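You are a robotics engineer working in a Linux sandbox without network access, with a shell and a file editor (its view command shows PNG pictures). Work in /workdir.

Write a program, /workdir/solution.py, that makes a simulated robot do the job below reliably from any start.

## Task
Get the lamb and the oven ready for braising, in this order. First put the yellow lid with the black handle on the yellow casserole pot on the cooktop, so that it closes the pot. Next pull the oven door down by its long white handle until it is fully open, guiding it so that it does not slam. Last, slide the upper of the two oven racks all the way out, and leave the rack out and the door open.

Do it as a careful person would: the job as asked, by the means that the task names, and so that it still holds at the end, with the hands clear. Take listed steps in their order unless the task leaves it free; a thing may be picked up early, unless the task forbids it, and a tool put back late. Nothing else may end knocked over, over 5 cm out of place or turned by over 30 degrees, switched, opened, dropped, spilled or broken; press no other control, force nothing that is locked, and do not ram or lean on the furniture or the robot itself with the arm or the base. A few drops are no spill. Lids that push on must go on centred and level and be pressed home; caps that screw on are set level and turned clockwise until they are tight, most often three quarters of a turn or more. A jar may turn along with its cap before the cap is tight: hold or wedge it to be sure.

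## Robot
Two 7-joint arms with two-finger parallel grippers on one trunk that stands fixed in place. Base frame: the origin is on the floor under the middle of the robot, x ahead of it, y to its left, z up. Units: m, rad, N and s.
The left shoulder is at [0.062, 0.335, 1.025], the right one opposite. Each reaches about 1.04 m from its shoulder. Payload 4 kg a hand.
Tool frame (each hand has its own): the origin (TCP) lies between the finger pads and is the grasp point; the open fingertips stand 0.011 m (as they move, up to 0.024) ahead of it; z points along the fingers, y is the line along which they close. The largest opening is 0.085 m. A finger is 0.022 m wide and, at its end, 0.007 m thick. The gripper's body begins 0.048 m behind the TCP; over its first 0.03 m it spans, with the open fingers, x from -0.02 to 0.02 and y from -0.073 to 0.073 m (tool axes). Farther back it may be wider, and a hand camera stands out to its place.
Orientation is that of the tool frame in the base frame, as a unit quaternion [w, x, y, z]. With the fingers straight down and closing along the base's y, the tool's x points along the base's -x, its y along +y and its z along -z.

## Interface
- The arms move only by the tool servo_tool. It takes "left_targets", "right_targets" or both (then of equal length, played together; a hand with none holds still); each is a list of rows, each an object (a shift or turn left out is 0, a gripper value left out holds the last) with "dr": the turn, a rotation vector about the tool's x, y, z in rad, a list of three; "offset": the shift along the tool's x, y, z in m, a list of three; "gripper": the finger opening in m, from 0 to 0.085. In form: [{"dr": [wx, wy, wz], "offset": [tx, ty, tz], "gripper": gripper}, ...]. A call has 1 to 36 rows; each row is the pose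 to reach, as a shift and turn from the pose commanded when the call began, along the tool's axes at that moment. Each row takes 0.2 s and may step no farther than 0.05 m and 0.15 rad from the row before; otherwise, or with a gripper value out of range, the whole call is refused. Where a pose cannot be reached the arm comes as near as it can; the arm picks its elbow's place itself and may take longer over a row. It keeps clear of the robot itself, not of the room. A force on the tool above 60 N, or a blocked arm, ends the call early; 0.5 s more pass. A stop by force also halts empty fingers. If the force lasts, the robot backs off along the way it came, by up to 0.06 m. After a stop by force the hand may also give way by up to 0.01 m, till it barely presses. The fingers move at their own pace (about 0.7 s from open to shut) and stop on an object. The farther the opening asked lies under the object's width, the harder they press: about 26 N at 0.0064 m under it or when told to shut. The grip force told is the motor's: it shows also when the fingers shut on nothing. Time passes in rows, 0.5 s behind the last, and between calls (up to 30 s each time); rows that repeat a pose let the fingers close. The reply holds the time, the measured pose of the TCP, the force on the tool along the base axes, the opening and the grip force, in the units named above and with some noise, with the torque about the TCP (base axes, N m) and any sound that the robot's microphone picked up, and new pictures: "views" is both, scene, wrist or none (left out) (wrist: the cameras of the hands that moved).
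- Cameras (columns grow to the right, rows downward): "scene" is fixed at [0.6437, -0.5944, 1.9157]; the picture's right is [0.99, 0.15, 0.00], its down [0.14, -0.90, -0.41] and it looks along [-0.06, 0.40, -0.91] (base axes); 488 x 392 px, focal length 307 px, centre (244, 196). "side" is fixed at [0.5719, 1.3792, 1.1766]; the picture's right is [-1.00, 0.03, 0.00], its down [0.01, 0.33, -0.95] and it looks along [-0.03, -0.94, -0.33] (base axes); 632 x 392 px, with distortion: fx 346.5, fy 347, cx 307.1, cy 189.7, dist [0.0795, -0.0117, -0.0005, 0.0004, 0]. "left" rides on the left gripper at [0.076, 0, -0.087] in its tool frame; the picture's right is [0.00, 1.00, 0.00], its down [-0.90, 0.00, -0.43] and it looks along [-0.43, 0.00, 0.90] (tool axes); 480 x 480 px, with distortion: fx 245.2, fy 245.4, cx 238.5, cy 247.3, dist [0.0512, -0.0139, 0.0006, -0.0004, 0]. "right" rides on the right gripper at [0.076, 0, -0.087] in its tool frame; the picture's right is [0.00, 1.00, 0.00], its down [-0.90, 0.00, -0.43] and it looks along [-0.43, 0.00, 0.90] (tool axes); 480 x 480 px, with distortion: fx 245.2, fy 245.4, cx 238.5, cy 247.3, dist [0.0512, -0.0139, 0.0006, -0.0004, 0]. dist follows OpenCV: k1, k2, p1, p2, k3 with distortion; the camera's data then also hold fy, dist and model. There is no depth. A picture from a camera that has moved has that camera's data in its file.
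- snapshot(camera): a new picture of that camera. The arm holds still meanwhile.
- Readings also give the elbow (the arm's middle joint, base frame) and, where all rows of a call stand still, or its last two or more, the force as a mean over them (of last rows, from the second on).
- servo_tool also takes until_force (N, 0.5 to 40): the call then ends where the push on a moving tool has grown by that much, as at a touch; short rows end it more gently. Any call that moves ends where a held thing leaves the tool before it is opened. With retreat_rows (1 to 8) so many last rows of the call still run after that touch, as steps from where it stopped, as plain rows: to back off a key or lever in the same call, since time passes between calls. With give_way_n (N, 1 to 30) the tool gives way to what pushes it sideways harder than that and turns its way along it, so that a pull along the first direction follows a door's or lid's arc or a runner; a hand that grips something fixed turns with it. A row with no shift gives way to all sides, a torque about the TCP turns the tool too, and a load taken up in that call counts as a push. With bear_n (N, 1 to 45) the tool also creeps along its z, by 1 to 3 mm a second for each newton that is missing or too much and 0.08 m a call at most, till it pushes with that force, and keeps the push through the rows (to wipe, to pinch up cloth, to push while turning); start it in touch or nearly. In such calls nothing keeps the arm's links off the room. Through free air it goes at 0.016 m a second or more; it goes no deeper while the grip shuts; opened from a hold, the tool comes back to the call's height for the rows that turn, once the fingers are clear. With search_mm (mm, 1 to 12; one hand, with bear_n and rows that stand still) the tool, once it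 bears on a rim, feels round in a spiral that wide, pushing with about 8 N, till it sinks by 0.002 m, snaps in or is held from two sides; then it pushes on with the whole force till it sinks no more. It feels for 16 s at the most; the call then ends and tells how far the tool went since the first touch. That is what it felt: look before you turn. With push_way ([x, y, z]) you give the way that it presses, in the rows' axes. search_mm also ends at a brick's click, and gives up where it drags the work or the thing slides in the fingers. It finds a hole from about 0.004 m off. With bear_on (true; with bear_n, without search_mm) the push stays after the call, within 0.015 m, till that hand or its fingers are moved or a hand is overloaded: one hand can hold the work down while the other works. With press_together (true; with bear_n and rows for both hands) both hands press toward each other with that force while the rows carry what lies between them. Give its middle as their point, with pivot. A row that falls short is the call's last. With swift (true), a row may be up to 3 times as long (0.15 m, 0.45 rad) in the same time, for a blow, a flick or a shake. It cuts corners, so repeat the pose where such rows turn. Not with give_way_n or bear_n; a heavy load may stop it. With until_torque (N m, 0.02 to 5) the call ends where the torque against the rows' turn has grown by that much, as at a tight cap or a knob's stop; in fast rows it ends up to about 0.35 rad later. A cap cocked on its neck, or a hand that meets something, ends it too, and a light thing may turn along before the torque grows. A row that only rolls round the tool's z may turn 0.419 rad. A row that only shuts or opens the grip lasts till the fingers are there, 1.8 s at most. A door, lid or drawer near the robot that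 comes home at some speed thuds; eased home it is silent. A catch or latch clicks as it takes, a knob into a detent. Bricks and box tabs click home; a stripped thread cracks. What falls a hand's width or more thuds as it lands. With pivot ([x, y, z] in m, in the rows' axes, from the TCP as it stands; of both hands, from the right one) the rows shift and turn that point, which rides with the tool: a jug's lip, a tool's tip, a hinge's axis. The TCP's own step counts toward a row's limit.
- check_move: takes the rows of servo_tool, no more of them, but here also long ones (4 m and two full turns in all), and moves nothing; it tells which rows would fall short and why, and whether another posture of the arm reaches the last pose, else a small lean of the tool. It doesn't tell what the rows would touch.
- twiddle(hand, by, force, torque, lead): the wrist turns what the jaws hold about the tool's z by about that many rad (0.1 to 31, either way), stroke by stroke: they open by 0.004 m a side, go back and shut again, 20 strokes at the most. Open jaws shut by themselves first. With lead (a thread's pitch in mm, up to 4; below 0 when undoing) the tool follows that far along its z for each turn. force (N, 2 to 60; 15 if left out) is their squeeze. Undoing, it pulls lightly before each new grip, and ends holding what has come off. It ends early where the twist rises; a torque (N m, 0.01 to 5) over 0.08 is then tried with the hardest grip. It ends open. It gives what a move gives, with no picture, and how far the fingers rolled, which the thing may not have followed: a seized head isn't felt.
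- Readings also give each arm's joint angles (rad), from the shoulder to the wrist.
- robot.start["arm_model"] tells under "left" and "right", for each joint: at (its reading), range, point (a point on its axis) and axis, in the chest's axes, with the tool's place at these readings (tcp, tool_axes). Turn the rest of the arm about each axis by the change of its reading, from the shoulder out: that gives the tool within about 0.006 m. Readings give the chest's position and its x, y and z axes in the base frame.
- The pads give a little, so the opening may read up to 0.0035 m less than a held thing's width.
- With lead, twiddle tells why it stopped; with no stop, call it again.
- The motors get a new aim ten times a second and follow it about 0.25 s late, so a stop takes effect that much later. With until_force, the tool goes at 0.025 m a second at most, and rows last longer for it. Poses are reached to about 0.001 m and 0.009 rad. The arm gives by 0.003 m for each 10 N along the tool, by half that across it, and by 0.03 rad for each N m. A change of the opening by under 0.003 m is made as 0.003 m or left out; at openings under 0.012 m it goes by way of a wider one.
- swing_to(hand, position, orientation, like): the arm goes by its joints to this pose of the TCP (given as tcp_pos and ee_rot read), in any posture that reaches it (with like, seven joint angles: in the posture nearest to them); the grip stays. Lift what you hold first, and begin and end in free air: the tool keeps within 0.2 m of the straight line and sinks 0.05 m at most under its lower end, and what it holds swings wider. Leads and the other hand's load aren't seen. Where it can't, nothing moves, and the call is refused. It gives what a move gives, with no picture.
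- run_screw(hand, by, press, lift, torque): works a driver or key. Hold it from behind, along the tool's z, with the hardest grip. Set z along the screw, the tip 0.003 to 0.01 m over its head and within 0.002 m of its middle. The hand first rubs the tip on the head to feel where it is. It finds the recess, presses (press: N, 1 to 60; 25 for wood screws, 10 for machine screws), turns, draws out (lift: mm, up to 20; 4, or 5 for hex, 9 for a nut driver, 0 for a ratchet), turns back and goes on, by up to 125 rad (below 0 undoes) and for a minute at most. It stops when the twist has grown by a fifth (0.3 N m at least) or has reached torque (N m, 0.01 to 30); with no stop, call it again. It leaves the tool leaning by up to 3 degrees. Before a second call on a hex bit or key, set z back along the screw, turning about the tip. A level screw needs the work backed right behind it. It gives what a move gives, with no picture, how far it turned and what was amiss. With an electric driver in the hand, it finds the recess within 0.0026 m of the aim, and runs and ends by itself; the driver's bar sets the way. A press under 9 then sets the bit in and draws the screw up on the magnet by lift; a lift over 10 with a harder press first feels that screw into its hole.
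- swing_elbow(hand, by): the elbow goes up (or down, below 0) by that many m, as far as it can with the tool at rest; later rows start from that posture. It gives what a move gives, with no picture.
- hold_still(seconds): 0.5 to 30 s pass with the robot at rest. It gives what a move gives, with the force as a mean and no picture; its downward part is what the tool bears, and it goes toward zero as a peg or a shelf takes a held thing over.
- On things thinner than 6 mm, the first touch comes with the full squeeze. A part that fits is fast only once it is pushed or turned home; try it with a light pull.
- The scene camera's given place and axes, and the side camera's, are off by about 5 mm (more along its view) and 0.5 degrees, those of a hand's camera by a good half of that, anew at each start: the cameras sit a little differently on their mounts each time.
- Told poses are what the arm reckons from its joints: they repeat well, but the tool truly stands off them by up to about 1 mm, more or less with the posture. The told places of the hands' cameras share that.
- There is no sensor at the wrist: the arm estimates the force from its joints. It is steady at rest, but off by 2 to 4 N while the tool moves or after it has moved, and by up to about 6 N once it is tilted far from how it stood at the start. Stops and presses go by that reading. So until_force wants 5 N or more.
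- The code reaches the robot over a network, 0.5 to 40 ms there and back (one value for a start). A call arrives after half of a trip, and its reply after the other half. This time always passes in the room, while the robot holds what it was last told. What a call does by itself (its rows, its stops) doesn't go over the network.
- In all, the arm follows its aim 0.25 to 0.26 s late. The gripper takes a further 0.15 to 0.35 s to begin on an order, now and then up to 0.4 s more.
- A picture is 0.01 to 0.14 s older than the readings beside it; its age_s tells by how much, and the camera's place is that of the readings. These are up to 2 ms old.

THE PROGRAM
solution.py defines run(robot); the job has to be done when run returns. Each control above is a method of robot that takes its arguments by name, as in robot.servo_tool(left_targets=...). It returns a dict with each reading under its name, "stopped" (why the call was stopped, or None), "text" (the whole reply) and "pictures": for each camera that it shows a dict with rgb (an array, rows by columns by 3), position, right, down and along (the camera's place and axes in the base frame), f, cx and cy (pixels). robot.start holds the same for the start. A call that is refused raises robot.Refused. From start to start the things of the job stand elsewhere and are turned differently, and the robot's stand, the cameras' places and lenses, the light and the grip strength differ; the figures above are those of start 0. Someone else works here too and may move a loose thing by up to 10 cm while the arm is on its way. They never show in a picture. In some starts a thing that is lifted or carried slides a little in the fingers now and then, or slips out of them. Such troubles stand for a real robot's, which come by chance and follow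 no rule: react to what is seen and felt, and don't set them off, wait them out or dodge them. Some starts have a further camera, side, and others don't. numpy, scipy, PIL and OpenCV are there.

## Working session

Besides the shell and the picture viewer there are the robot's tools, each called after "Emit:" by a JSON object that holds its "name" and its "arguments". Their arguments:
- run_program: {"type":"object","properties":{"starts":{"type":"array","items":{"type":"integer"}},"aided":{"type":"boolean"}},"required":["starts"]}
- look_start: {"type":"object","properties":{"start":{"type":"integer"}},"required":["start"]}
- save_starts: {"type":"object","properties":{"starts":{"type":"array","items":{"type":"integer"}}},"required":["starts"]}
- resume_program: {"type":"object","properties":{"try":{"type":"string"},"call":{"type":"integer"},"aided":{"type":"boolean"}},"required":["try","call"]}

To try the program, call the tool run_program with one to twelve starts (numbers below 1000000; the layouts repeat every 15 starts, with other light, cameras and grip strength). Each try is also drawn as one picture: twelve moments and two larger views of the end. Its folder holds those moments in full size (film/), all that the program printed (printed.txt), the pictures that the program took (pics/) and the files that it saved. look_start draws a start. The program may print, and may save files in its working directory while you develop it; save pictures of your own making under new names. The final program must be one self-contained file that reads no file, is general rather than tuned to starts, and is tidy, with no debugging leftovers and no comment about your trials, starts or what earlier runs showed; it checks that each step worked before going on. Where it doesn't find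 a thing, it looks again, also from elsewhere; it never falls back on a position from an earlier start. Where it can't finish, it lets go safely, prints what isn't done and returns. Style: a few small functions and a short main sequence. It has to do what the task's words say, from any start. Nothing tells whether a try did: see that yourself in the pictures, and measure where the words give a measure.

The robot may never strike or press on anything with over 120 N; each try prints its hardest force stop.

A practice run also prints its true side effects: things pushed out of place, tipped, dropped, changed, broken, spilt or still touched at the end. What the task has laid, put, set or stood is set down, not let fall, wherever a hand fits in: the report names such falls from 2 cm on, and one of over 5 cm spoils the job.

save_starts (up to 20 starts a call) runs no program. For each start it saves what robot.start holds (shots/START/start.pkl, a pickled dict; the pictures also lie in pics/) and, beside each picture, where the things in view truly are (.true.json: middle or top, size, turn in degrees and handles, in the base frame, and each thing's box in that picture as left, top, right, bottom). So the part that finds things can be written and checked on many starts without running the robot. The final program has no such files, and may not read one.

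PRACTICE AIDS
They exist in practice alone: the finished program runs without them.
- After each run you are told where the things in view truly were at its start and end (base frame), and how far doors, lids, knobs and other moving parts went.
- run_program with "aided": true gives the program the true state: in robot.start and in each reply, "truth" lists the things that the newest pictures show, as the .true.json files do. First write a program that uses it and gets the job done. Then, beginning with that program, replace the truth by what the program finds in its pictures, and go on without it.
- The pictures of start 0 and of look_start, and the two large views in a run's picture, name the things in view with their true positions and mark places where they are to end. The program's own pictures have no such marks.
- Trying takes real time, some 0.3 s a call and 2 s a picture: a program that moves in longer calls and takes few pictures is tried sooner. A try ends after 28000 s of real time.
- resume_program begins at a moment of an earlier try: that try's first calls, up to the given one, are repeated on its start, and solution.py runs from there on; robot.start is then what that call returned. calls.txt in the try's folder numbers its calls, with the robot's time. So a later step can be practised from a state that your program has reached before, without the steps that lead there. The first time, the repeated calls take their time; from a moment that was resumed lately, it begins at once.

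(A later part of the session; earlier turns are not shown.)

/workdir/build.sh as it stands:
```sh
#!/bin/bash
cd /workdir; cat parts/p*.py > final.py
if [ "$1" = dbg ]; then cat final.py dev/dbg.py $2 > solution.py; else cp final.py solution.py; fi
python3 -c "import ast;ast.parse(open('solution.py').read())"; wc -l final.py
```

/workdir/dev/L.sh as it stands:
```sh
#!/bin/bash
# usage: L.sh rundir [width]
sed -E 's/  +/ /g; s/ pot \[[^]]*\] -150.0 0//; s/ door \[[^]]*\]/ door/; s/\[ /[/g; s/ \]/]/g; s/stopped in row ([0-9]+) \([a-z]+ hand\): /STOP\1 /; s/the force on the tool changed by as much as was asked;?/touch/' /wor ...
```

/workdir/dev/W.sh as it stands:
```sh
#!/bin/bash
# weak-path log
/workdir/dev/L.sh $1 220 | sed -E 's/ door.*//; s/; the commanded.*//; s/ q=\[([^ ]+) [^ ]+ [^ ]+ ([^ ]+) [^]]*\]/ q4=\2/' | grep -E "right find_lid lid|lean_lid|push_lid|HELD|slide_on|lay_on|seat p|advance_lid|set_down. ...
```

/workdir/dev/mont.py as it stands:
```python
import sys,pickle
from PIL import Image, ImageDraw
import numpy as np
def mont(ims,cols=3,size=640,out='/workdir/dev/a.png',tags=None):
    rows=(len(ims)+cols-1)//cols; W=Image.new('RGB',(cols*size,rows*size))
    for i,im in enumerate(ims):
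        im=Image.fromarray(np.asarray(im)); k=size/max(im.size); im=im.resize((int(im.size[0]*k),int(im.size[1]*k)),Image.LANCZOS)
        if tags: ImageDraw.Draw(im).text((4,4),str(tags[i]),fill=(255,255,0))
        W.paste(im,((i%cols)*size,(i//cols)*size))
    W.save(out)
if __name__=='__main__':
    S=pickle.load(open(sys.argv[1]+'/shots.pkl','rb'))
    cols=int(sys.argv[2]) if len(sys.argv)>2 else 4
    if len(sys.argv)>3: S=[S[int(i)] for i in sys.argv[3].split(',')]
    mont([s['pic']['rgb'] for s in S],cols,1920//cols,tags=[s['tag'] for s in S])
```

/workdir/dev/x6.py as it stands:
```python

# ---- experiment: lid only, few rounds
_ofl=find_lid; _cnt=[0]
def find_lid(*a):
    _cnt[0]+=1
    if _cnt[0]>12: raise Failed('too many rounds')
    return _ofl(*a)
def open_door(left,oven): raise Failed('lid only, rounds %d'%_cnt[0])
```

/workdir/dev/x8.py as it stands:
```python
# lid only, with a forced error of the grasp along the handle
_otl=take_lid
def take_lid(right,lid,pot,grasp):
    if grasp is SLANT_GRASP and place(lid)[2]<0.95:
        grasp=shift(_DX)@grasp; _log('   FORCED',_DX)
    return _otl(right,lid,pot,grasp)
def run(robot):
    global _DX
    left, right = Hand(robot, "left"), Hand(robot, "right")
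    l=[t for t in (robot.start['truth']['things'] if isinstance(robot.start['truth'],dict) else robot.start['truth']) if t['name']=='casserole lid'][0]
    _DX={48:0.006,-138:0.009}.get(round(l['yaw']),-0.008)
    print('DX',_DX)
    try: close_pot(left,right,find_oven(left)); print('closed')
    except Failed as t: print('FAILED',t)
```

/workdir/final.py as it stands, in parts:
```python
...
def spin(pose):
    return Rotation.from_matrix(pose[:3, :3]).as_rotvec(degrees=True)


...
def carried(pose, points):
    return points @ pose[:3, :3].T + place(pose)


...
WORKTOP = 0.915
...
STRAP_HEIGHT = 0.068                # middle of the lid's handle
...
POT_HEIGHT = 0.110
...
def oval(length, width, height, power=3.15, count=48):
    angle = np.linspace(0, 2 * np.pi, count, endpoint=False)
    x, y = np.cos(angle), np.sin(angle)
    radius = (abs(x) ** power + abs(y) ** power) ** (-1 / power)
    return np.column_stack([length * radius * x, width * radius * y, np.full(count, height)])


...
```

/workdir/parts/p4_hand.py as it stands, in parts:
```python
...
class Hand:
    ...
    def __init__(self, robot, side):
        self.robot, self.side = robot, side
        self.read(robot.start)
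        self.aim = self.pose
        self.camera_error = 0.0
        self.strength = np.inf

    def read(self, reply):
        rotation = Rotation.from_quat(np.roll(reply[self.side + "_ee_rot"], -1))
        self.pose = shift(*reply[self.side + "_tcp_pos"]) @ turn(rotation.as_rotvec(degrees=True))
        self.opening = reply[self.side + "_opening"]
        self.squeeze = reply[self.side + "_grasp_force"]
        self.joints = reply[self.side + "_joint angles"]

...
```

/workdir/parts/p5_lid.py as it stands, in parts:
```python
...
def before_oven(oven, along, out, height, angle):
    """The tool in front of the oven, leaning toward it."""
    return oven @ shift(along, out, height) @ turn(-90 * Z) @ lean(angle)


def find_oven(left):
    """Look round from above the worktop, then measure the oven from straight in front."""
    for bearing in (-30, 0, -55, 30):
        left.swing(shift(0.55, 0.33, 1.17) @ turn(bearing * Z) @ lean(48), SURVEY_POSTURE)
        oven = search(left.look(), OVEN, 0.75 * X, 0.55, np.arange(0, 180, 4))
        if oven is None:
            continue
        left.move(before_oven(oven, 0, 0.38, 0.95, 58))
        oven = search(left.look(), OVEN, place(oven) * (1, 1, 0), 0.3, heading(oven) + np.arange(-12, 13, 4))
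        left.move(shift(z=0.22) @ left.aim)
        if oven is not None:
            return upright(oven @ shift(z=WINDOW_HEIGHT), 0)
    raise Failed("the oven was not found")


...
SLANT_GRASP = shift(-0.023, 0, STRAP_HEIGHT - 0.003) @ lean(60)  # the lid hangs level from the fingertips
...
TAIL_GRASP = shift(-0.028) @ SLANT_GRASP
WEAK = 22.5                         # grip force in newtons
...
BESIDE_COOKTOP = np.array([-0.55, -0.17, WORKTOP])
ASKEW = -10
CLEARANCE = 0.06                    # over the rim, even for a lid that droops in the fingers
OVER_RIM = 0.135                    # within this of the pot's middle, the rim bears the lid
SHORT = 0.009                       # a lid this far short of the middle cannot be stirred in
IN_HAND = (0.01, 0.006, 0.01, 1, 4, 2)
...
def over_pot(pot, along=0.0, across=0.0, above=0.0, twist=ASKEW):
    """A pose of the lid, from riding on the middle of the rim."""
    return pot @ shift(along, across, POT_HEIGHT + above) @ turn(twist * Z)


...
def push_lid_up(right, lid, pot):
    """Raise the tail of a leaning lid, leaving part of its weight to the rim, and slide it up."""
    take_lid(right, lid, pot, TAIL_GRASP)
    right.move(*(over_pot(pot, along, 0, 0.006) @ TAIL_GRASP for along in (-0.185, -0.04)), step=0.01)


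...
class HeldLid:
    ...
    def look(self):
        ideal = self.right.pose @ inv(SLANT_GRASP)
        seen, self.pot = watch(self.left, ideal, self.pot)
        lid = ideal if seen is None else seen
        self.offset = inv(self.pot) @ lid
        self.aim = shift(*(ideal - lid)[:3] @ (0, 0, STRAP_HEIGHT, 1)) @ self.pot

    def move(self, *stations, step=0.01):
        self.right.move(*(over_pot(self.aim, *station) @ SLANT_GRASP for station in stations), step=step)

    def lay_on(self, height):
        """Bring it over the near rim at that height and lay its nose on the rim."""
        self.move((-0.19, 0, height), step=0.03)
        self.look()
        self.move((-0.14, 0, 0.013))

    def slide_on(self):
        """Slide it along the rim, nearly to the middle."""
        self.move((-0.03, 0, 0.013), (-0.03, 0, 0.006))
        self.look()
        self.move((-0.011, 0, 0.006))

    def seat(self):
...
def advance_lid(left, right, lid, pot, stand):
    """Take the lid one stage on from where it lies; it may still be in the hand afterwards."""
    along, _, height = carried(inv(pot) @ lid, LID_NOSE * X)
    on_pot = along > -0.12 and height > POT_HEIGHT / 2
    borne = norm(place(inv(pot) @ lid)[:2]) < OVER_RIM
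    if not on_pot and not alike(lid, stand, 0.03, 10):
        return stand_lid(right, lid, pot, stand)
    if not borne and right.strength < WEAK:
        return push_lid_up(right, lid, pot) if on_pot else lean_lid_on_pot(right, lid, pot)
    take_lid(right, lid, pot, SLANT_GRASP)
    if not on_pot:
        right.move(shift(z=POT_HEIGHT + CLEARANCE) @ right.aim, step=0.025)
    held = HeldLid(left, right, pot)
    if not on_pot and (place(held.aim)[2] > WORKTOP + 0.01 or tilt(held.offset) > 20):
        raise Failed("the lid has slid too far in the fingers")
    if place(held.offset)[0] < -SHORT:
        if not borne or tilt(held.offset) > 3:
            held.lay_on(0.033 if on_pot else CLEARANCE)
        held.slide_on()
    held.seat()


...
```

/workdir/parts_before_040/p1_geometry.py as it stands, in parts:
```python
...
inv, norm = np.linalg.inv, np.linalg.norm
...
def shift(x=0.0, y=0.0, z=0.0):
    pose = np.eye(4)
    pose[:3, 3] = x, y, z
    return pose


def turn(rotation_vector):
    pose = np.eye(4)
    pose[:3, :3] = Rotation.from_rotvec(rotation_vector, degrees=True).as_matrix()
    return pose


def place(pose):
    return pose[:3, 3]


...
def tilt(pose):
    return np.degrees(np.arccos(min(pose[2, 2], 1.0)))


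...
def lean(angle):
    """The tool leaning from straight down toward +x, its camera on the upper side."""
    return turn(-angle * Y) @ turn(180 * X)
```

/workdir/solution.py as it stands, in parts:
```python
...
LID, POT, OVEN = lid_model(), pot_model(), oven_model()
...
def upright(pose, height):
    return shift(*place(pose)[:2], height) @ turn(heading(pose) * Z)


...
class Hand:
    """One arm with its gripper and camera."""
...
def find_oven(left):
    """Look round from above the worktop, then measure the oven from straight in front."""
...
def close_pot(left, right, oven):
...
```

View /tmp/v.png

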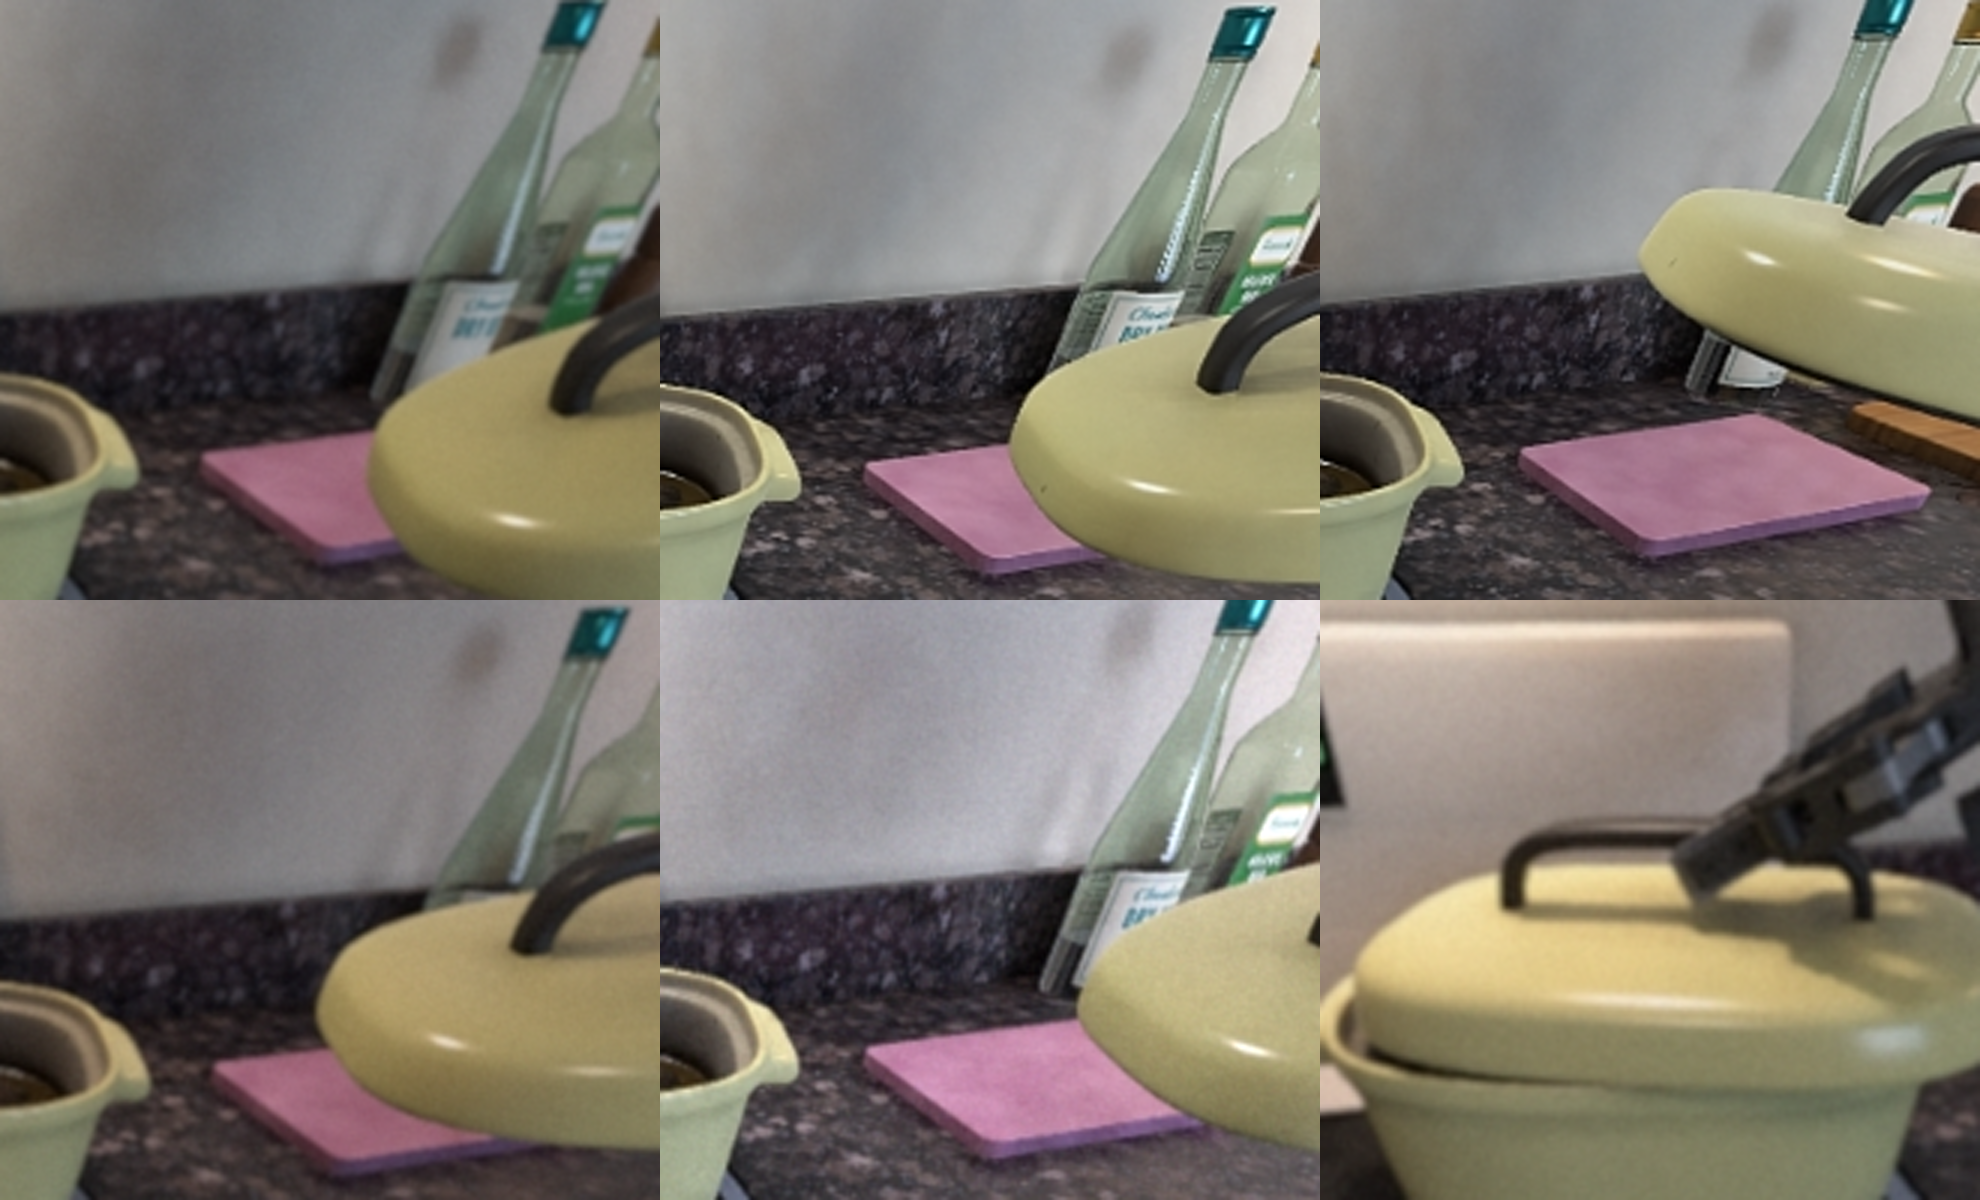

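```bash
cd /workdir; python3 - <<'E'
p='parts/p5_lid.py'; s=open(p).read()
def rep(a,b):
    global s
    assert s.count(a)==1,a
    s=s.replace(a,b)
rep('''SHORT = 0.009 ''','''NOSE_UP = 2.5                       # keeps the lid's nose clear of the far rim
SHORT = 0.009 ''')
rep('''        lid = ideal if seen is None else seen
        self.offset = inv(self.pot) @ lid
        self.aim = shift(*(ideal - lid)[:3] @ (0, 0, STRAP_HEIGHT, 1)) @ self.pot

    def move(self, *stations, step=0.01):
        self.right.move(*(over_pot(self.aim, *station) @ SLANT_GRASP for station in stations), step=step)
''','''        lid = ideal if seen is None else seen
        self.offset = inv(self.pot) @ lid
        self.aim = shift(*(ideal - lid)[:3] @ (0, 0, STRAP_HEIGHT, 1)) @ self.pot
        self.hangs_well = seen is not None and place(self.aim)[2] < WORKTOP + 0.01 and tilt(self.offset) < 8

    def move(self, *stations, step=0.01, nose_up=0):
        grasp = SLANT_GRASP @ turn(nose_up * Y)
        self.right.move(*(over_pot(self.aim, *station) @ grasp for station in stations), step=step)
''')
rep('''        self.move((-0.03, 0, 0.013), (-0.03, 0, 0.006))
        self.look()
        self.move((-0.011, 0, 0.006))
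''','''        self.move((-0.03, 0, 0.013), (-0.03, 0, 0.006), nose_up=NOSE_UP)
        self.look()
        self.move((-0.011, 0, 0.006), nose_up=NOSE_UP)
''')
rep('''    if not borne and right.strength < WEAK:
''','''    if not borne and (right.strength < WEAK or right.slant_lifts >= 2):
''')
rep('''    if not on_pot:
        right.move(shift(z=POT_HEIGHT + CLEARANCE) @ right.aim, step=0.025)
''','''    if not on_pot:
        right.slant_lifts += 1
        right.move(shift(z=POT_HEIGHT + CLEARANCE) @ right.aim, step=0.025)
''')
rep('''    if not on_pot and (place(held.aim)[2] > WORKTOP + 0.01 or tilt(held.offset) > 20):
''','''    if not on_pot and not held.hangs_well:
''')
open(p,'w').write(s)
p='parts/p4_hand.py'; s=open(p).read()
rep('''        self.strength = np.inf
''','''        self.strength = np.inf
        self.slant_lifts = 0
''')
open(p,'w').write(s)
E
python3 - <<'E'
exec(open('/workdir/parts/p1_geometry.py').read())
print((lean(60)@turn(2.5*Y))[:3,2], lean(62.5)[:3,2])
E
grep -n "" runs/050_start32/calls.txt | sed -n '44,66p' | cut -c1-110
```

```text
[ 8.87010833e-01 -1.22348121e-16 -4.61748613e-01] [ 8.87010833e-01 -1.22464680e-16 -4.61748613e-01]
44:44 72.0 s servo_tool
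45:45 74.8 s servo_tool
46:46 75.8 s servo_tool
47:47 77.0 s servo_tool
48:48 78.5 s swing_to
49:49 78.5 s snapshot
50:50 80.0 s snapshot
51:51 81.7 s servo_tool
52:52 81.7 s snapshot
53:53 83.2 s servo_tool
54:54 83.2 s snapshot
55:55 85.8 s servo_tool
56:56 87.3 s servo_tool
57:57 87.3 s snapshot
58:58 89.2 s servo_tool
59:59 89.3 s snapshot
60:60 90.5 s servo_tool
61:61 92.6 s servo_tool
62:62 92.7 s snapshot
63:63 94.8 s servo_tool
64:64 96.7 s servo_tool
65:65 97.6 s servo_tool
66:66 99.1 s servo_tool
```

```bash
cd /workdir; cat > dev/x9.py <<'E'
# lid only, from wherever the arms are
def run(robot):
    left, right = Hand(robot, "left"), Hand(robot, "right")
    try: close_pot(left,right,find_oven(left)); print('closed')
    except Failed as t: print('FAILED',t)
E
sed -i 's/>12/>6/' dev/x6.py; ./build.sh dbg "dev/x6.py dev/x9.py"; grep -c "nose_up" solution.py
```

```text
802 final.py
4
```

Emit:
{"name": "resume_program", "arguments": {"try": "050_start32", "call": 48, "aided": true}}

```text
start 32: the program ran to its end; ended at 93 s after 11 calls; force stops 0; side effects: none; picture: runs/051_start32/film.png
truly, at the start (base frame, m): casserole lid middle [0.444, -0.477, 0.952], turned 148.0 degrees; casserole pot middle [0.958, -0.345, 0.97], turned -150.0 degrees; oven door middle [0.869, 0.092, 0.516], turned to -0.0 degrees (shut 0.0, open 88.0); front right burner knob middle [0.632, -0.109, 0.848], turned to 0.0 degrees (shut 0.0, open 190.0)
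truly, at the end (base frame, m): casserole lid middle [0.953, -0.348, 1.061], turned -150.0 degrees; casserole pot middle [0.964, -0.346, 0.97], turned -149.0 degrees; oven door middle [0.869, 0.092, 0.516], turned to -0.0 degrees (shut 0.0, open 88.0); back left burner knob middle [1.0, 0.259, 0.848], turned to 0.0 degrees (shut 0.0, open 190.0); oven dial middle [0.851, 0.111, 0.848], turned to 0.0 degrees (shut 0.0, open 240.0); front left burner knob middle [1.07, 0.33, 0.848], turned to 0.0 degrees (shut 0.0, open 190.0); pink cutting board middle [0.672, -0.672, 0.922], turned -135.0 degrees
truly, parts that move: oven door turns from 0 (shut) to 88 (open) degrees: -0 at the start, -0 to -0 on the way, -0 at the end; front right burner knob turns from 0 (shut) to 190 (open) degrees: 0 at the start, 0 to 0 on the way, 0 at the end; oven dial turns from 0 (shut) to 240 (open) degrees: 0 at the start, 0 to 0 on the way, 0 at the end; back left burner knob turns from 0 (shut) to 190 (open) degrees: 0 at the start, 0 to 0 on the way, 0 at the end; back right burner knob turns from 0 (shut) to 190 (open) degrees: 0 at the start, 0 to 0 on the way, 0 at the end; front left burner knob turns from 0 (shut) to 190 (open) degrees: 0 at the start, 0 to 0 on the way, 0 at the end; top kitchen unit drawer slides from 0 (shut) to 635 (open) mm: 0 at the start, 0 to 0 on the way, 0 at the end; second kitchen unit drawer slides from 0 (shut) to 635 (open) mm: 0 at the start, 0 to 0 on the way, 0 at the end
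FAILED the pot was not found
```

```bash
cd /workdir; sed 's/q=\[[^]]*\]//; s/ door .*//; s/  */ /g' runs/051_start32/log.txt | cut -c1-150
```

```text
 82.0 l find_oven p=[0.5496 0.3298 1.1703] F=[0.3 1.4 2.7] op=0.0852 g0 
 LOOK 0 left find_oven lid [0.953, -0.348, 1.061] -150.0 1 pot [0.964, -0.346, 0.97] -149.0 0 
 oven [ 0.873 0.0981 -0.0154] 45.2 1.3 [1. 0.46 0.34 0.22] 0.65
 84.4 l find_oven p=[0.588 0.3792 0.9254] F=[-0.8 1.6 4. ] op=0.0852 g0 
 LOOK 1 left find_oven lid [0.953, -0.348, 1.061] -150.0 1 pot [0.964, -0.346, 0.97] -149.0 0 
 oven [ 0.8643 0.1059 -0.0062] 45.2 0.3 [1. 0.71 0.57 0.57] 0.65
 86.5 l find_oven p=[0.589 0.3806 1.1455] F=[-1.2 1.7 2.5] op=0.0852 g0 
 88.4 l find_pot p=[0.7809 0.1881 1.1487] F=[-1.1 3. 4.6] op=0.0852 g0 
 LOOK 2 left find_pot lid [0.953, -0.348, 1.061] -150.0 1 pot [0.964, -0.346, 0.97] -149.0 0 
 pot [ 0.9982 -0.3385 0.9269] 113.2 0.5 [0.53 0.47 0.42 0.29] 0.65
 90.1 l find_pot p=[0.6746 0.0824 1.2002] F=[0.6 3.2 3.7] op=0.0852 g0 
 LOOK 3 left find_pot lid [0.953, -0.348, 1.061] -150.0 1 pot [0.964, -0.346, 0.97] -149.0 0 
 pot [ 0.9649 -0.3408 0.9167] 30.9 0.2 [0.52 0.32 0.31 0.26] 0.65
 92.6 l find_pot p=[0.8865 0.2938 1.0994] F=[-0.7 1.5 4.2] op=0.0852 g0 
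 LOOK 4 left find_pot lid [0.953, -0.348, 1.061] -150.0 1 pot [0.964, -0.346, 0.97] -149.0 0 
 pot [ 0.9673 -0.3336 0.9207] 30.6 0.8 [0.6 0.45 0.43 0.41] 0.65
```

```bash
cd /workdir; python3 - <<'E'
p='parts/p5_lid.py'; s=open(p).read()
def rep(a,b):
    global s
    assert s.count(a)==1,a
    s=s.replace(a,b)
rep("left.move(before_oven(oven, 0, 0.38, 0.95, 58))","left.move(before_oven(upright(oven, 0), 0, 0.38, 0.95, 58))")
open(p,'w').write(s)
E
cat > dev/x9.py <<'E'
# lid only, from wherever the arms are
_ofp=find_pot
def find_pot(left,oven,others=()):
    tr=left.robot.snapshot(camera='scene')['truth']; tr=tr['things'] if isinstance(tr,dict) else tr
    t=[t for t in tr if t['name']=='casserole lid'][0]
    return _ofp(left,oven,[(LID,shift(*t['centre'][:2],t['centre'][2]-0.037)@turn(t['yaw']*Z))])
def run(robot):
    left, right = Hand(robot, "left"), Hand(robot, "right")
    try: close_pot(left,right,find_oven(left)); print('closed')
    except Failed as t: print('FAILED',t)
E
./build.sh dbg "dev/x6.py dev/x9.py"; grep -c "_ofp" solution.py
```

```text
802 final.py
2
```

Emit:
{"name": "resume_program", "arguments": {"try": "050_start32", "call": 48, "aided": true}}

```text
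start 32: the program ran to its end; ended at 235 s after 124 calls; force stops 0; side effects: casserole was pushed out of place; picture: runs/052_start32/film.png
truly, at the start (base frame, m): casserole lid middle [0.444, -0.477, 0.952], turned 148.0 degrees; casserole pot middle [0.958, -0.345, 0.97], turned -150.0 degrees; oven door middle [0.869, 0.092, 0.516], turned to -0.0 degrees (shut 0.0, open 88.0); front right burner knob middle [0.632, -0.109, 0.848], turned to 0.0 degrees (shut 0.0, open 190.0)
truly, at the end (base frame, m): casserole lid middle [1.009, -0.357, 1.061], turned -154.0 degrees; casserole pot middle [1.026, -0.349, 0.97], turned -150.0 degrees; oven door middle [0.869, 0.092, 0.516], turned to -0.0 degrees (shut 0.0, open 88.0); onion wedge middle [1.055, -0.312, 0.98], turned 168.0 degrees; back right burner knob middle [0.703, -0.038, 0.848], turned to 0.0 degrees (shut 0.0, open 190.0); lamb shank middle [1.093, -0.307, 0.956], turned 116.0 degrees; front right burner knob middle [0.632, -0.109, 0.848], turned to 0.0 degrees (shut 0.0, open 190.0); oven dial middle [0.851, 0.111, 0.848], turned to 0.0 degrees (shut 0.0, open 240.0); pink cutting board middle [0.672, -0.672, 0.922], turned -135.0 degrees
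truly, parts that move: oven door turns from 0 (shut) to 88 (open) degrees: -0 at the start, -0 to -0 on the way, -0 at the end; front right burner knob turns from 0 (shut) to 190 (open) degrees: 0 at the start, 0 to 0 on the way, 0 at the end; back right burner knob turns from 0 (shut) to 190 (open) degrees: 0 at the start, 0 to 0 on the way, 0 at the end; oven dial turns from 0 (shut) to 240 (open) degrees: 0 at the start, 0 to 0 on the way, 0 at the end; back left burner knob turns from 0 (shut) to 190 (open) degrees: 0 at the start, 0 to 0 on the way, 0 at the end; front left burner knob turns from 0 (shut) to 190 (open) degrees: 0 at the start, 0 to 0 on the way, 0 at the end
Starting over with the lid: the lid caught on the far rim
Starting over with the lid: the lid caught on the far rim
Starting over with the lid: the lid caught on the far rim
Starting over with the lid: the lid caught on the far rim
Starting over with the lid: the lid caught on the far rim
Starting over with the lid: the lid caught on the far rim
FAILED too many rounds
```

```bash
cd /workdir; python3 dev/G.py '052*'; dev/W.sh 052_start32 150 | head -40
```

```text
052_start32 pot62 False |P x-22 z31 g31 (-11,5 p1 T1) lF8 (-23,8 p1 T1) lF-10 eF-7 (-10,5 p0 T1) False |P x-23 z32 g31 (-9,4 p1 T1) lF-0 (-29,4 p2 T1) lF-9 eF-5 (-14,3 p1 T1) False |P x-22 z30 g30 (-13,6 p2 T1) lF5 (-30,2 p2 T1) lF-9 eF-5 (-12,6 p1 T1) False |P x-23 z30 g30 (-12,9 p2 T2) lF5 (-29,1 p1 T1) lF-7 eF-2 (-13,4 p1 T1) False |P x-24 z28 g30 (-12,5 p2 T1) lF4 (-29,4 p1 T1) lF-8 eF-3 REACH (-16,4 p1 T1) False |P x-25 z31 g31 (
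 LOOK 3 right find_lid lid [0.953, -0.348, 1.061] -150.0 1 pot [0.964, -0.346, 0.97] -149.0 0
 CLOSES False [-11.5 4.7 5.1] [0.5 0.7 -2.]
 LOOK 7 left advance_lid lid [0.953, -0.348, 1.061] -150.0 1 pot [0.964, -0.346, 0.97] -149.0 0
 HELD off [-11.4 5.4 1.6] [0.4 0.8 -1.9] aim-pot [-4.8 0.6 4.9] aimz 0.4
 108.5 r slide_on p=[0.9195 -0.3591 1.0913] F=[4.8 8.3 -9.4] op=0.022 q4=0.96 g30 
 LOOK 8 left slide_on lid [0.941, -0.351, 1.061] -157.0 1 pot [0.964, -0.346, 0.97] -149.0 0
 HELD off [-23.3 7.6 0.4] [0.4 1.1 -8.1] aim-pot [-5.3 -0. 4.7] aimz 1.8
 109.9 r slide_on p=[0.9289 -0.3598 1.0912] F=[-10.9 0.2 -9.4] op=0.022 q4=0.91 g30 
 112.0 r seat p=[0.9418 -0.3573 1.0923] F=[-8.1 1. -2.9] op=0.022 q4=0.57 g30 
 HELD off [-9.8 4.7 0.8] [-0.1 0.3 -0.8] aim-pot [-3.9 1.6 5.2] aimz 1.5
 114.0 r set_down p=[0.9421 -0.3574 1.092] F=[-5.8 0.6 -2.6] op=0.022 q4=0.58 g31 STOP5 touch the 
 LOOK 10 right find_lid lid [0.961, -0.346, 1.061] -150.0 1 pot [0.971, -0.346, 0.97] -149.0 0
 CLOSES False [-9.1 5.2 5.1] [0.6 0.8 -0.9]
 LOOK 14 left advance_lid lid [0.961, -0.346, 1.061] -150.0 1 pot [0.971, -0.346, 0.97] -149.0 0
 HELD off [-9.3 4.2 0.5] [0.8 0.9 -0.3] aim-pot [-5.3 1.2 5.4] aimz 2.0
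 133.1 r slide_on p=[0.9232 -0.3678 1.0918] F=[-3.3 5.7 -10.4] op=0.022 q4=0.94 g31 
 LOOK 15 left slide_on lid [0.945, -0.36, 1.061] -159.0 1 pot [0.971, -0.346, 0.97] -149.0 0
 HELD off [-29.2 3.7 0.5] [-0.1 1.7 -9.6] aim-pot [-5.7 -2.6 5.1] aimz 2.1
 134.5 r slide_on p=[0.9363 -0.366 1.0922] F=[-10.5 2. -10.2] op=0.022 q4=0.87 g31 
 136.6 r seat p=[0.9499 -0.3628 1.0925] F=[-5.3 0.8 -3.4] op=0.022 q4=0.47 g31 
 HELD off [-13.5 3.2 1.2] [-0.4 1. -1.1] aim-pot [-4.8 0.7 5.6] aimz 1.3
 138.8 r set_down p=[0.95 -0.3627 1.0921] F=[-1.9 0. -3.6] op=0.022 q4=0.5 g31 STOP6 touch the 
 LOOK 17 right find_lid lid [0.97, -0.352, 1.06] -150.0 1 pot [0.982, -0.347, 0.97] -149.0 0
 CLOSES False [-12. 7.5 6.9] [0.2 1.5 -3.]
 LOOK 21 left advance_lid lid [0.97, -0.352, 1.06] -150.0 1 pot [0.982, -0.347, 0.97] -149.0 0
 HELD off [-12.9 5.7 2.3] [0.8 2.1 -1.2] aim-pot [-6. -0.1 3.1] aimz -2.4
 155.7 r slide_on p=[0.9351 -0.3693 1.0897] F=[2.8 6.1 -7.9] op=0.022 q4=0.86 g31 
 LOOK 22 left slide_on lid [0.956, -0.362, 1.061] -157.0 1 pot [0.982, -0.347, 0.97] -149.0 0
 HELD off [-30. 2.2 0.4] [0.1 1.5 -8.4] aim-pot [-4.5 -0.8 3.2] aimz 0.2
 157.4 r slide_on p=[0.9477 -0.3645 1.0899] F=[-9.8 0.4 -9.8] op=0.022 q4=0.81 g31 
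 159.6 r seat p=[0.9618 -0.3622 1.0909] F=[-4.9 -0.7 -2.8] op=0.022 q4=0.34 g31 
 HELD off [-12.4 6.2 2.5] [0.1 1.1 -3.1] aim-pot [-4.4 1.1 3.6] aimz -1.6
 161.7 r set_down p=[0.9617 -0.3624 1.09] F=[-5.2 1.2 -2.6] op=0.022 q4=0.44 g30 STOP6 touch the 
 LOOK 24 right find_lid lid [0.981, -0.352, 1.061] -150.0 1 pot [0.993, -0.348, 0.97] -148.0 0
 CLOSES False [-12.2 5.1 4.9] [0.5 1.2 -1.8]
 LOOK 28 left advance_lid lid [0.981, -0.352, 1.061] -150.0 2 pot [0.993, -0.348, 0.97] -148.0 0
 HELD off [-12.2 8.7 3.4] [1.3 1.9 -3.2] aim-pot [-6.8 -0.7 4.] aimz -2.0
 176.9 r slide_on p=[0.9468 -0.372 1.0903] F=[1.7 6.8 -5.9] op=0.022 q4=0.72 g31 
 LOOK 29 left slide_on lid [0.968, -0.363, 1.061] -155.0 1 pot [0.993, -0.348, 0.97] -148.0 0
 HELD off [-29.3 0.6 0.2] [0.2 1.4 -6.8] aim-pot [-5.7 -0.3 3.8] aimz 0.9
```

```bash
cd /workdir; grep -n "" runs/052_start32/calls.txt | sed -n '60,76p' | cut -c1-60; grep -n "take_lid\|advance_lid" runs/052_start32/log.txt | head -12 | cut -c1-200; cat > dev/x10.py <<'E'
def tl(robot):
    tr=robot.snapshot(camera='left')['truth']; tr=tr['things'] if isinstance(tr,dict) else tr
    return ' '.join(f"{t['name'][-3:]} {t['centre']} {t['yaw']} {t['tilt']}" for t in tr if t['name'] in('casserole lid','casserole pot'))
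def run(robot):
    right=Hand(robot,'right'); base=right.aim
    for dz in (0.005,0.01,0.015,0.02,0.03,0.04,0.02,0.01,0):
        try: right.move(shift(z=dz)@base,step=0.005)
        except Failed as t: print(t)
        z1=place(right.pose)[2]-place(base)[2]
        r=robot.hold_still(seconds=1.0); right.read(r)
        print('dz %.0f -> %.1f %.1f'%(1000*dz,1000*z1,1000*(place(right.pose)[2]-place(base)[2])),'pitch %.1f'%spin(inv(base)@right.pose)[1],np.array(r['right_contact_force']),np.array(r['right_torque']),tl(robot))
E
./build.sh dbg "dev/x10.py"
```

```text
60:60 98.6 s swing_to
61:61 98.6 s snapshot
62:62 99.6 s snapshot
63:63 101.1 s servo_tool
64:64 101.2 s snapshot
65:65 102.5 s servo_tool
66:66 102.6 s snapshot
67:67 105.1 s servo_tool
68:68 106.6 s servo_tool
69:69 106.7 s snapshot
70:70 108.5 s servo_tool
71:71 108.6 s snapshot
72:72 109.9 s servo_tool
73:73 112.0 s servo_tool
74:74 112.0 s snapshot
75:75 114.0 s servo_tool
76:76 116.1 s servo_tool
21: 101.1 r take_lid               p=[ 0.8582 -0.4035  1.1414] F=[-0.6  1.7 -4. ] op=0.0852 q=[-0.2   0.78  0.39  0.91 -1.29  1.08  1.34] g0 
22:   LOOK 5 right take_lid  lid [0.953, -0.348, 1.061] -150.0 1   pot [0.964, -0.346, 0.97] -149.0 0  door [0.869, 0.092, 0.516]   -0.0
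24: 102.5 r take_lid               p=[ 0.9023 -0.3757  1.1122] F=[-1.7  0.6 -2.7] op=0.0852 q=[-0.17  0.89  0.38  0.78 -1.29  1.02  1.28] g0 
25:   LOOK 6 right take_lid  lid [0.953, -0.348, 1.061] -150.0 1   pot [0.964, -0.346, 0.97] -149.0 0  door [0.869, 0.092, 0.516]   -0.0
27: 105.1 r take_lid               p=[ 0.9327 -0.3575  1.0914] F=[-0.7  1.1 -2.2] op=0.0852 q=[-0.14  0.98  0.38  0.65 -1.27  1.    1.21] g0 
28: 106.6 r take_lid               p=[ 0.9334 -0.3588  1.0919] F=[ 0.5 -0.3 -1.8] op=0.022 q=[-0.14  0.98  0.39  0.65 -1.27  0.99  1.21] g31 
29:   LOOK 7 left advance_lid  lid [0.953, -0.348, 1.061] -150.0 1   pot [0.964, -0.346, 0.97] -149.0 0  door [0.869, 0.092, 0.516]   -0.0
55: 123.7 r take_lid               p=[ 0.8716 -0.3987  1.1437] F=[-0.9  1.2 -2.9] op=0.0852 q=[-0.21  0.81  0.35  0.82 -1.22  1.07  1.25] g0 
56:   LOOK 12 right take_lid  lid [0.961, -0.346, 1.061] -150.0 1   pot [0.971, -0.346, 0.97] -149.0 0  door [0.869, 0.092, 0.516]   -0.0
58: 125.9 r take_lid               p=[ 0.9126 -0.3757  1.1138] F=[ 0.   1.8 -3.7] op=0.0852 q=[-0.18  0.92  0.34  0.7  -1.23  1.01  1.23] g0 
59:   LOOK 13 right take_lid  lid [0.961, -0.346, 1.061] -150.0 1   pot [0.971, -0.346, 0.97] -149.0 0  door [0.869, 0.092, 0.516]   -0.0
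61: 128.6 r take_lid               p=[ 0.9421 -0.3583  1.092 ] F=[-1.7  1.  -2.1] op=0.0852 q=[-0.17  1.02  0.34  0.56 -1.22  1.    1.15] g0 
802 final.py
```

Emit:
{"name": "resume_program", "arguments": {"try": "052_start32", "call": 69, "aided": true}}

```text
start 32: the program ran to its end; ended at 132 s after 27 calls; force stops 0; side effects: casserole lid is still touched; picture: runs/053_start32/film.png
truly, at the start (base frame, m): casserole lid middle [0.444, -0.477, 0.952], turned 148.0 degrees; casserole pot middle [0.958, -0.345, 0.97], turned -150.0 degrees; oven door middle [0.869, 0.092, 0.516], turned to -0.0 degrees (shut 0.0, open 88.0); front right burner knob middle [0.632, -0.109, 0.848], turned to 0.0 degrees (shut 0.0, open 190.0)
truly, at the end (base frame, m): casserole lid middle [0.954, -0.348, 1.061], turned -150.0 degrees; casserole pot middle [0.964, -0.346, 0.97], turned -149.0 degrees; oven door middle [0.869, 0.092, 0.516], turned to -0.0 degrees (shut 0.0, open 88.0); back right burner knob middle [0.703, -0.038, 0.848], turned to 0.0 degrees (shut 0.0, open 190.0); front right burner knob middle [0.632, -0.109, 0.848], turned to 0.0 degrees (shut 0.0, open 190.0); oven dial middle [0.851, 0.111, 0.848], turned to 0.0 degrees (shut 0.0, open 240.0); pink cutting board middle [0.672, -0.672, 0.922], turned -135.0 degrees
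truly, parts that move: oven door turns from 0 (shut) to 88 (open) degrees: -0 at the start, -0 to -0 on the way, -0 at the end; front right burner knob turns from 0 (shut) to 190 (open) degrees: 0 at the start, 0 to 0 on the way, 0 at the end; back right burner knob turns from 0 (shut) to 190 (open) degrees: 0 at the start, 0 to 0 on the way, 0 at the end; oven dial turns from 0 (shut) to 240 (open) degrees: 0 at the start, 0 to 0 on the way, 0 at the end; back left burner knob turns from 0 (shut) to 190 (open) degrees: 0 at the start, 0 to 0 on the way, 0 at the end; front left burner knob turns from 0 (shut) to 190 (open) degrees: 0 at the start, 0 to 0 on the way, 0 at the end
dz 5 -> 0.2 0.2 pitch -0.5 [-1.8 -0.9 -9.1] [-0.17 -0.38 -0.28] lid [0.953, -0.348, 1.061] -150.0 1 pot [0.964, -0.346, 0.97] -149.0 0
dz 10 -> 0.3 0.3 pitch -0.8 [-2.3 -0.2 -9.5] [-0.27 -0.42 -0.6 ] lid [0.954, -0.347, 1.061] -150.0 1 pot [0.964, -0.346, 0.97] -149.0 0
dz 15 -> 0.4 0.4 pitch -1.0 [-2.6  2.  -8.9] [-0.11 -0.39 -0.14] lid [0.954, -0.347, 1.061] -150.0 1 pot [0.964, -0.346, 0.97] -149.0 0
dz 20 -> 0.5 0.6 pitch -1.3 [-4.6  1.2 -8.8] [-0.16 -0.42 -0.2 ] lid [0.954, -0.347, 1.061] -150.0 1 pot [0.964, -0.346, 0.97] -149.0 0
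stopped in row 3 (right hand): the arm was blocked; the commanded pose is now the measured one
dz 30 -> 0.8 0.7 pitch -1.9 [-1.8  0.9 -2.5] [-0.06 -0.48 -0.1 ] lid [0.954, -0.347, 1.061] -150.0 1 pot [0.964, -0.346, 0.97] -149.0 0
stopped in row 8 (right hand): the arm was blocked; the commanded pose is now the measured one
dz 40 -> 0.9 0.9 pitch -2.3 [-1.3  1.7 -2.2] [-0.16 -0.66 -0.52] lid [0.954, -0.347, 1.061] -150.0 1 pot [0.964, -0.346, 0.97] -149.0 0
dz 20 -> 0.6 0.6 pitch -1.2 [-3.3  2.  -7. ] [-0.01 -0.39  0.15] lid [0.954, -0.348, 1.061] -150.0 1 pot [0.964, -0.346, 0.97] -149.0 0
dz 10 -> 0.4 0.4 pitch -0.6 [ 0.2  2.  -7.8] [ 0.03 -0.46 -0.52] lid [0.954, -0.348, 1.061] -150.0 1 pot [0.964, -0.346, 0.97] -149.0 0
dz 0 -> 0.2 0.2 pitch -0.0 [ 1.2  1.8 -2.3] [ 0.16 -0.46 -0.15] lid [0.954, -0.348, 1.061] -150.0 1 pot [0.964, -0.346, 0.97] -149.0 0
```

```bash
cd /workdir; cat > /tmp/t7.py <<'E'
exec(open('/workdir/dev/T.py').read())
def margin(al,y,tw,clr=0.003):
    fl=carried(shift(al,y)@turn(tw*Z),oval(0.129-clr,0.0935-clr,0,3.2,1440))
    inside=lambda p,a,b:(abs(p[:,0]/a)**3.25+abs(p[:,1]/b)**3.25)<1
    on=~inside(fl,0.1295,0.094)&inside(fl,0.1367,0.101)
    if on.sum()<3: return -99
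    h=cv2.convexHull((1000*fl[on,:2]).astype(np.float32))
    return cv2.pointPolygonTest(h,(1000*al,1000*y),True)
als=(-0.12,-0.1,-0.08,-0.06,-0.045,-0.03,-0.02,-0.011)
print('along          ',als)
for tw in (-8,-10,-13,-16):
    for y in (0.006,0.003,0,-0.003,-0.006,-0.009,-0.012):
        print('%4d %6.3f'%(tw,y),' '.join('%6.0f'%margin(a,y,tw) for a in als))
E
python3 /tmp/t7.py
```

```text
along           (-0.12, -0.1, -0.08, -0.06, -0.045, -0.03, -0.02, -0.011)
  -8  0.006    -26     -6     11     -6    -18    -28    -36    -44
  -8  0.003    -28     -7     14     -9    -23    -37    -45    -54
  -8  0.000    -30     -9     14     30     26     25     26     29
  -8 -0.003    -35    -17     10     31     27     24     24     25
  -8 -0.006    -38    -27    -17     30     26     23     20     17
  -8 -0.009    -41    -31    -23    -15     25     21     17      7
  -8 -0.012    -42    -34    -25    -17    -10     -1     14      0
 -10  0.006    -27     -7     10     -8    -20    -31    -38    -46
 -10  0.003    -29     -8     14    -10    -25    -38     31     36
 -10  0.000    -34    -12     13     34     32     31     32     35
 -10 -0.003    -38    -25      8     34     31     29     29     31
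 -10 -0.006    -41    -31    -23     31     30     27     26     25
 -10 -0.009    -42    -34    -26    -19     28     25     22     16
 -10 -0.012    -44    -35    -28    -20    -14     23     18      0
 -13  0.006    -30     -7     10    -11    -23    -34    -41     42
 -13  0.003    -35    -11     13     33     38     39     41     44
 -13  0.000    -39    -25     12     34     37     37     39     41
 -13 -0.003    -42    -33    -26     35     36     35     36     38
 -13 -0.006    -43    -36    -29     31     34     32     32     33
 -13 -0.009    -45    -37    -30    -23     32     30     29     28
 -13 -0.012    -45    -38    -31    -24    -18     28     25     -4
 -16  0.006    -35    -10     13     31     43     44     46     49
 -16  0.003    -41    -23     13     33     42     43     45     47
 -16  0.000    -43    -35     10     34     41     41     42     45
 -16 -0.003    -44    -37    -32     34     39     39     40     42
 -16 -0.006    -45    -39    -33     31     38     37     37     39
 -16 -0.009    -46    -39    -33    -27     36     34     34     35
 -16 -0.012    -47    -40    -33    -27    -22     32     31     30
```

```bash
cd /workdir; python3 - <<'E'
p='parts/p5_lid.py'; s=open(p).read()
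def rep(a,b):
    global s
    assert s.count(a)==1,a
    s=s.replace(a,b)
rep('''NOSE_UP = 2.5                       # keeps the lid's nose clear of the far rim
''','')
rep('''ASKEW = -10
''','''ASKEW, ASIDE, NOSE_UP = -12, -0.003, 2.5  # sliding so, the lid does not dip into the pot
''')
rep('''    def move(self, *stations, step=0.01, nose_up=0):
        grasp = SLANT_GRASP @ turn(nose_up * Y)
''','''    def move(self, *stations, step=0.01):
        grasp = SLANT_GRASP @ turn(NOSE_UP * Y)
''')
rep('''        self.move((-0.14, 0, 0.013))
''','''        self.move((-0.14, 0, 0.013))

    def draw_back(self):
        """Free it from the far rim: only nearer the shoulder can the arm lift its nose out of the pot."""
        self.move((-0.12, 0, 0.013))
        self.look()
''')
rep('''        self.move((-0.03, 0, 0.013), (-0.03, 0, 0.006), nose_up=NOSE_UP)
        self.look()
        self.move((-0.011, 0, 0.006), nose_up=NOSE_UP)
''','''        self.move((-0.03, ASIDE, 0.013), (-0.03, ASIDE, 0.006))
        self.look()
        self.move((-0.011, ASIDE, 0.006))
''')
rep('''            held.lay_on(0.033 if on_pot else CLEARANCE)
''','''            held.lay_on(0.033 if on_pot else CLEARANCE)
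        elif place(held.offset)[0] > -0.03:
            held.draw_back()
''')
rep("over_pot(pot, along, 0, 0.006) @ TAIL_GRASP","over_pot(pot, along, ASIDE, 0.006) @ TAIL_GRASP")
open(p,'w').write(s)
E
./build.sh dbg "dev/x6.py dev/x9.py"; grep -c "draw_back" solution.py
```

```text
808 final.py
2
```

Emit:
{"name": "resume_program", "arguments": {"try": "050_start32", "call": 48, "aided": true}}

```text
start 32: the program ran to its end; ended at 124 s after 34 calls; force stops 0; side effects: none; picture: runs/054_start32/film.png
truly, at the start (base frame, m): casserole lid middle [0.444, -0.477, 0.952], turned 148.0 degrees; casserole pot middle [0.958, -0.345, 0.97], turned -150.0 degrees; oven door middle [0.869, 0.092, 0.516], turned to -0.0 degrees (shut 0.0, open 88.0); front right burner knob middle [0.632, -0.109, 0.848], turned to 0.0 degrees (shut 0.0, open 190.0)
truly, at the end (base frame, m): casserole lid middle [0.963, -0.348, 1.058], turned -150.0 degrees; casserole pot middle [0.964, -0.346, 0.97], turned -149.0 degrees; oven door middle [0.869, 0.092, 0.516], turned to -0.0 degrees (shut 0.0, open 88.0); back right burner knob middle [0.703, -0.038, 0.848], turned to 0.0 degrees (shut 0.0, open 190.0); front right burner knob middle [0.632, -0.109, 0.848], turned to 0.0 degrees (shut 0.0, open 190.0); oven dial middle [0.851, 0.111, 0.848], turned to 0.0 degrees (shut 0.0, open 240.0); pink cutting board middle [0.672, -0.672, 0.922], turned -135.0 degrees
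truly, parts that move: oven door turns from 0 (shut) to 88 (open) degrees: -0 at the start, -0 to -0 on the way, -0 at the end; front right burner knob turns from 0 (shut) to 190 (open) degrees: 0 at the start, 0 to 0 on the way, 0 at the end; back right burner knob turns from 0 (shut) to 190 (open) degrees: 0 at the start, 0 to 0 on the way, 0 at the end; oven dial turns from 0 (shut) to 240 (open) degrees: 0 at the start, 0 to 0 on the way, 0 at the end; back left burner knob turns from 0 (shut) to 190 (open) degrees: 0 at the start, 0 to 0 on the way, 0 at the end; front left burner knob turns from 0 (shut) to 190 (open) degrees: 0 at the start, 0 to 0 on the way, 0 at the end
closed
```

```bash
cd /workdir; sed -i 's/slide_on|lay_on/slide_on|draw_back|lay_on/' dev/W.sh; python3 dev/G.py '054*'; dev/W.sh 054_start32 150 | head -30
```

```text
054_start32 pot0 False |P x-23 z29 g30 (-12,5 p1 T1) (-114,-6 p-5 T5) lF-2 (-28,2 p1 T0) lF-2 eF0 True
 LOOK 3 right find_lid lid [0.953, -0.348, 1.061] -150.0 1 pot [0.964, -0.346, 0.97] -149.0 0
 CLOSES False [-11.3 4.9 4.9] [0.6 0.9 -1.6]
 LOOK 7 left advance_lid lid [0.953, -0.348, 1.061] -150.0 1 pot [0.964, -0.346, 0.97] -149.0 0
 HELD off [-11.5 4.8 0.8] [0.9 1.2 -1.3] aim-pot [-5.9 0.2 3.] aimz -0.5
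 109.0 r draw_back p=[0.8396 -0.4153 1.0872] F=[0.2 2. -17.4] op=0.022 q4=1.3 g31 
 LOOK 8 left draw_back lid [0.864, -0.406, 1.058] -162.0 5 pot [0.964, -0.346, 0.97] -149.0 0
 HELD off [-114. -5.5 -4.4] [0.5 -5. -11.8] aim-pot [-6.4 2.1 4.4] aimz 2.3
 112.1 r slide_on p=[0.9163 -0.3668 1.0914] F=[-1.6 -0.5 -11.7] op=0.022 q4=1.02 g31 
 LOOK 9 left slide_on lid [0.939, -0.36, 1.062] -162.0 0 pot [0.964, -0.346, 0.97] -149.0 0
 HELD off [-27.8 1.5 -0.3] [0.1 0.9 -11.9] aim-pot [-6.6 -2.2 4.6] aimz 2.5
 113.5 r slide_on p=[0.9322 -0.3615 1.0918] F=[-2.3 0.3 -10.1] op=0.022 q4=0.93 g30 
 116.0 r seat p=[0.9419 -0.3588 1.0879] F=[-0.1 1.2 -2.3] op=0.022 q4=0.65 g31 
 118.2 r set_down p=[0.9417 -0.3589 1.0868] F=[-0.9 1.6 -2.7] op=0.022 q4=0.73 g31 STOP8 touch the 
 LOOK 10 right find_lid lid [0.963, -0.348, 1.058] -150.0 0 pot [0.964, -0.346, 0.97] -149.0 0
 CLOSES True [-2.5 -0.4 2.4] [-0.7 -0.4 -1.6]
```

```bash
cd /workdir; sed -i 's/>6/>10/' dev/x6.py; python3 - <<'E'
p='dev/x8.py'; s=open(p).read()
s=s.replace("{48:0.006,-138:0.009}.get(round(l['yaw']),-0.008)","{48:0.006,-138:0.009,148:-0.006,-107:-0.005,-73:-0.005,33:0.005}.get(round(l['yaw']),0)")
open(p,'w').write(s)
E
./build.sh dbg "dev/x6.py dev/x8.py"; grep -c "148:-0.006" solution.py
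```

```text
808 final.py
1
```

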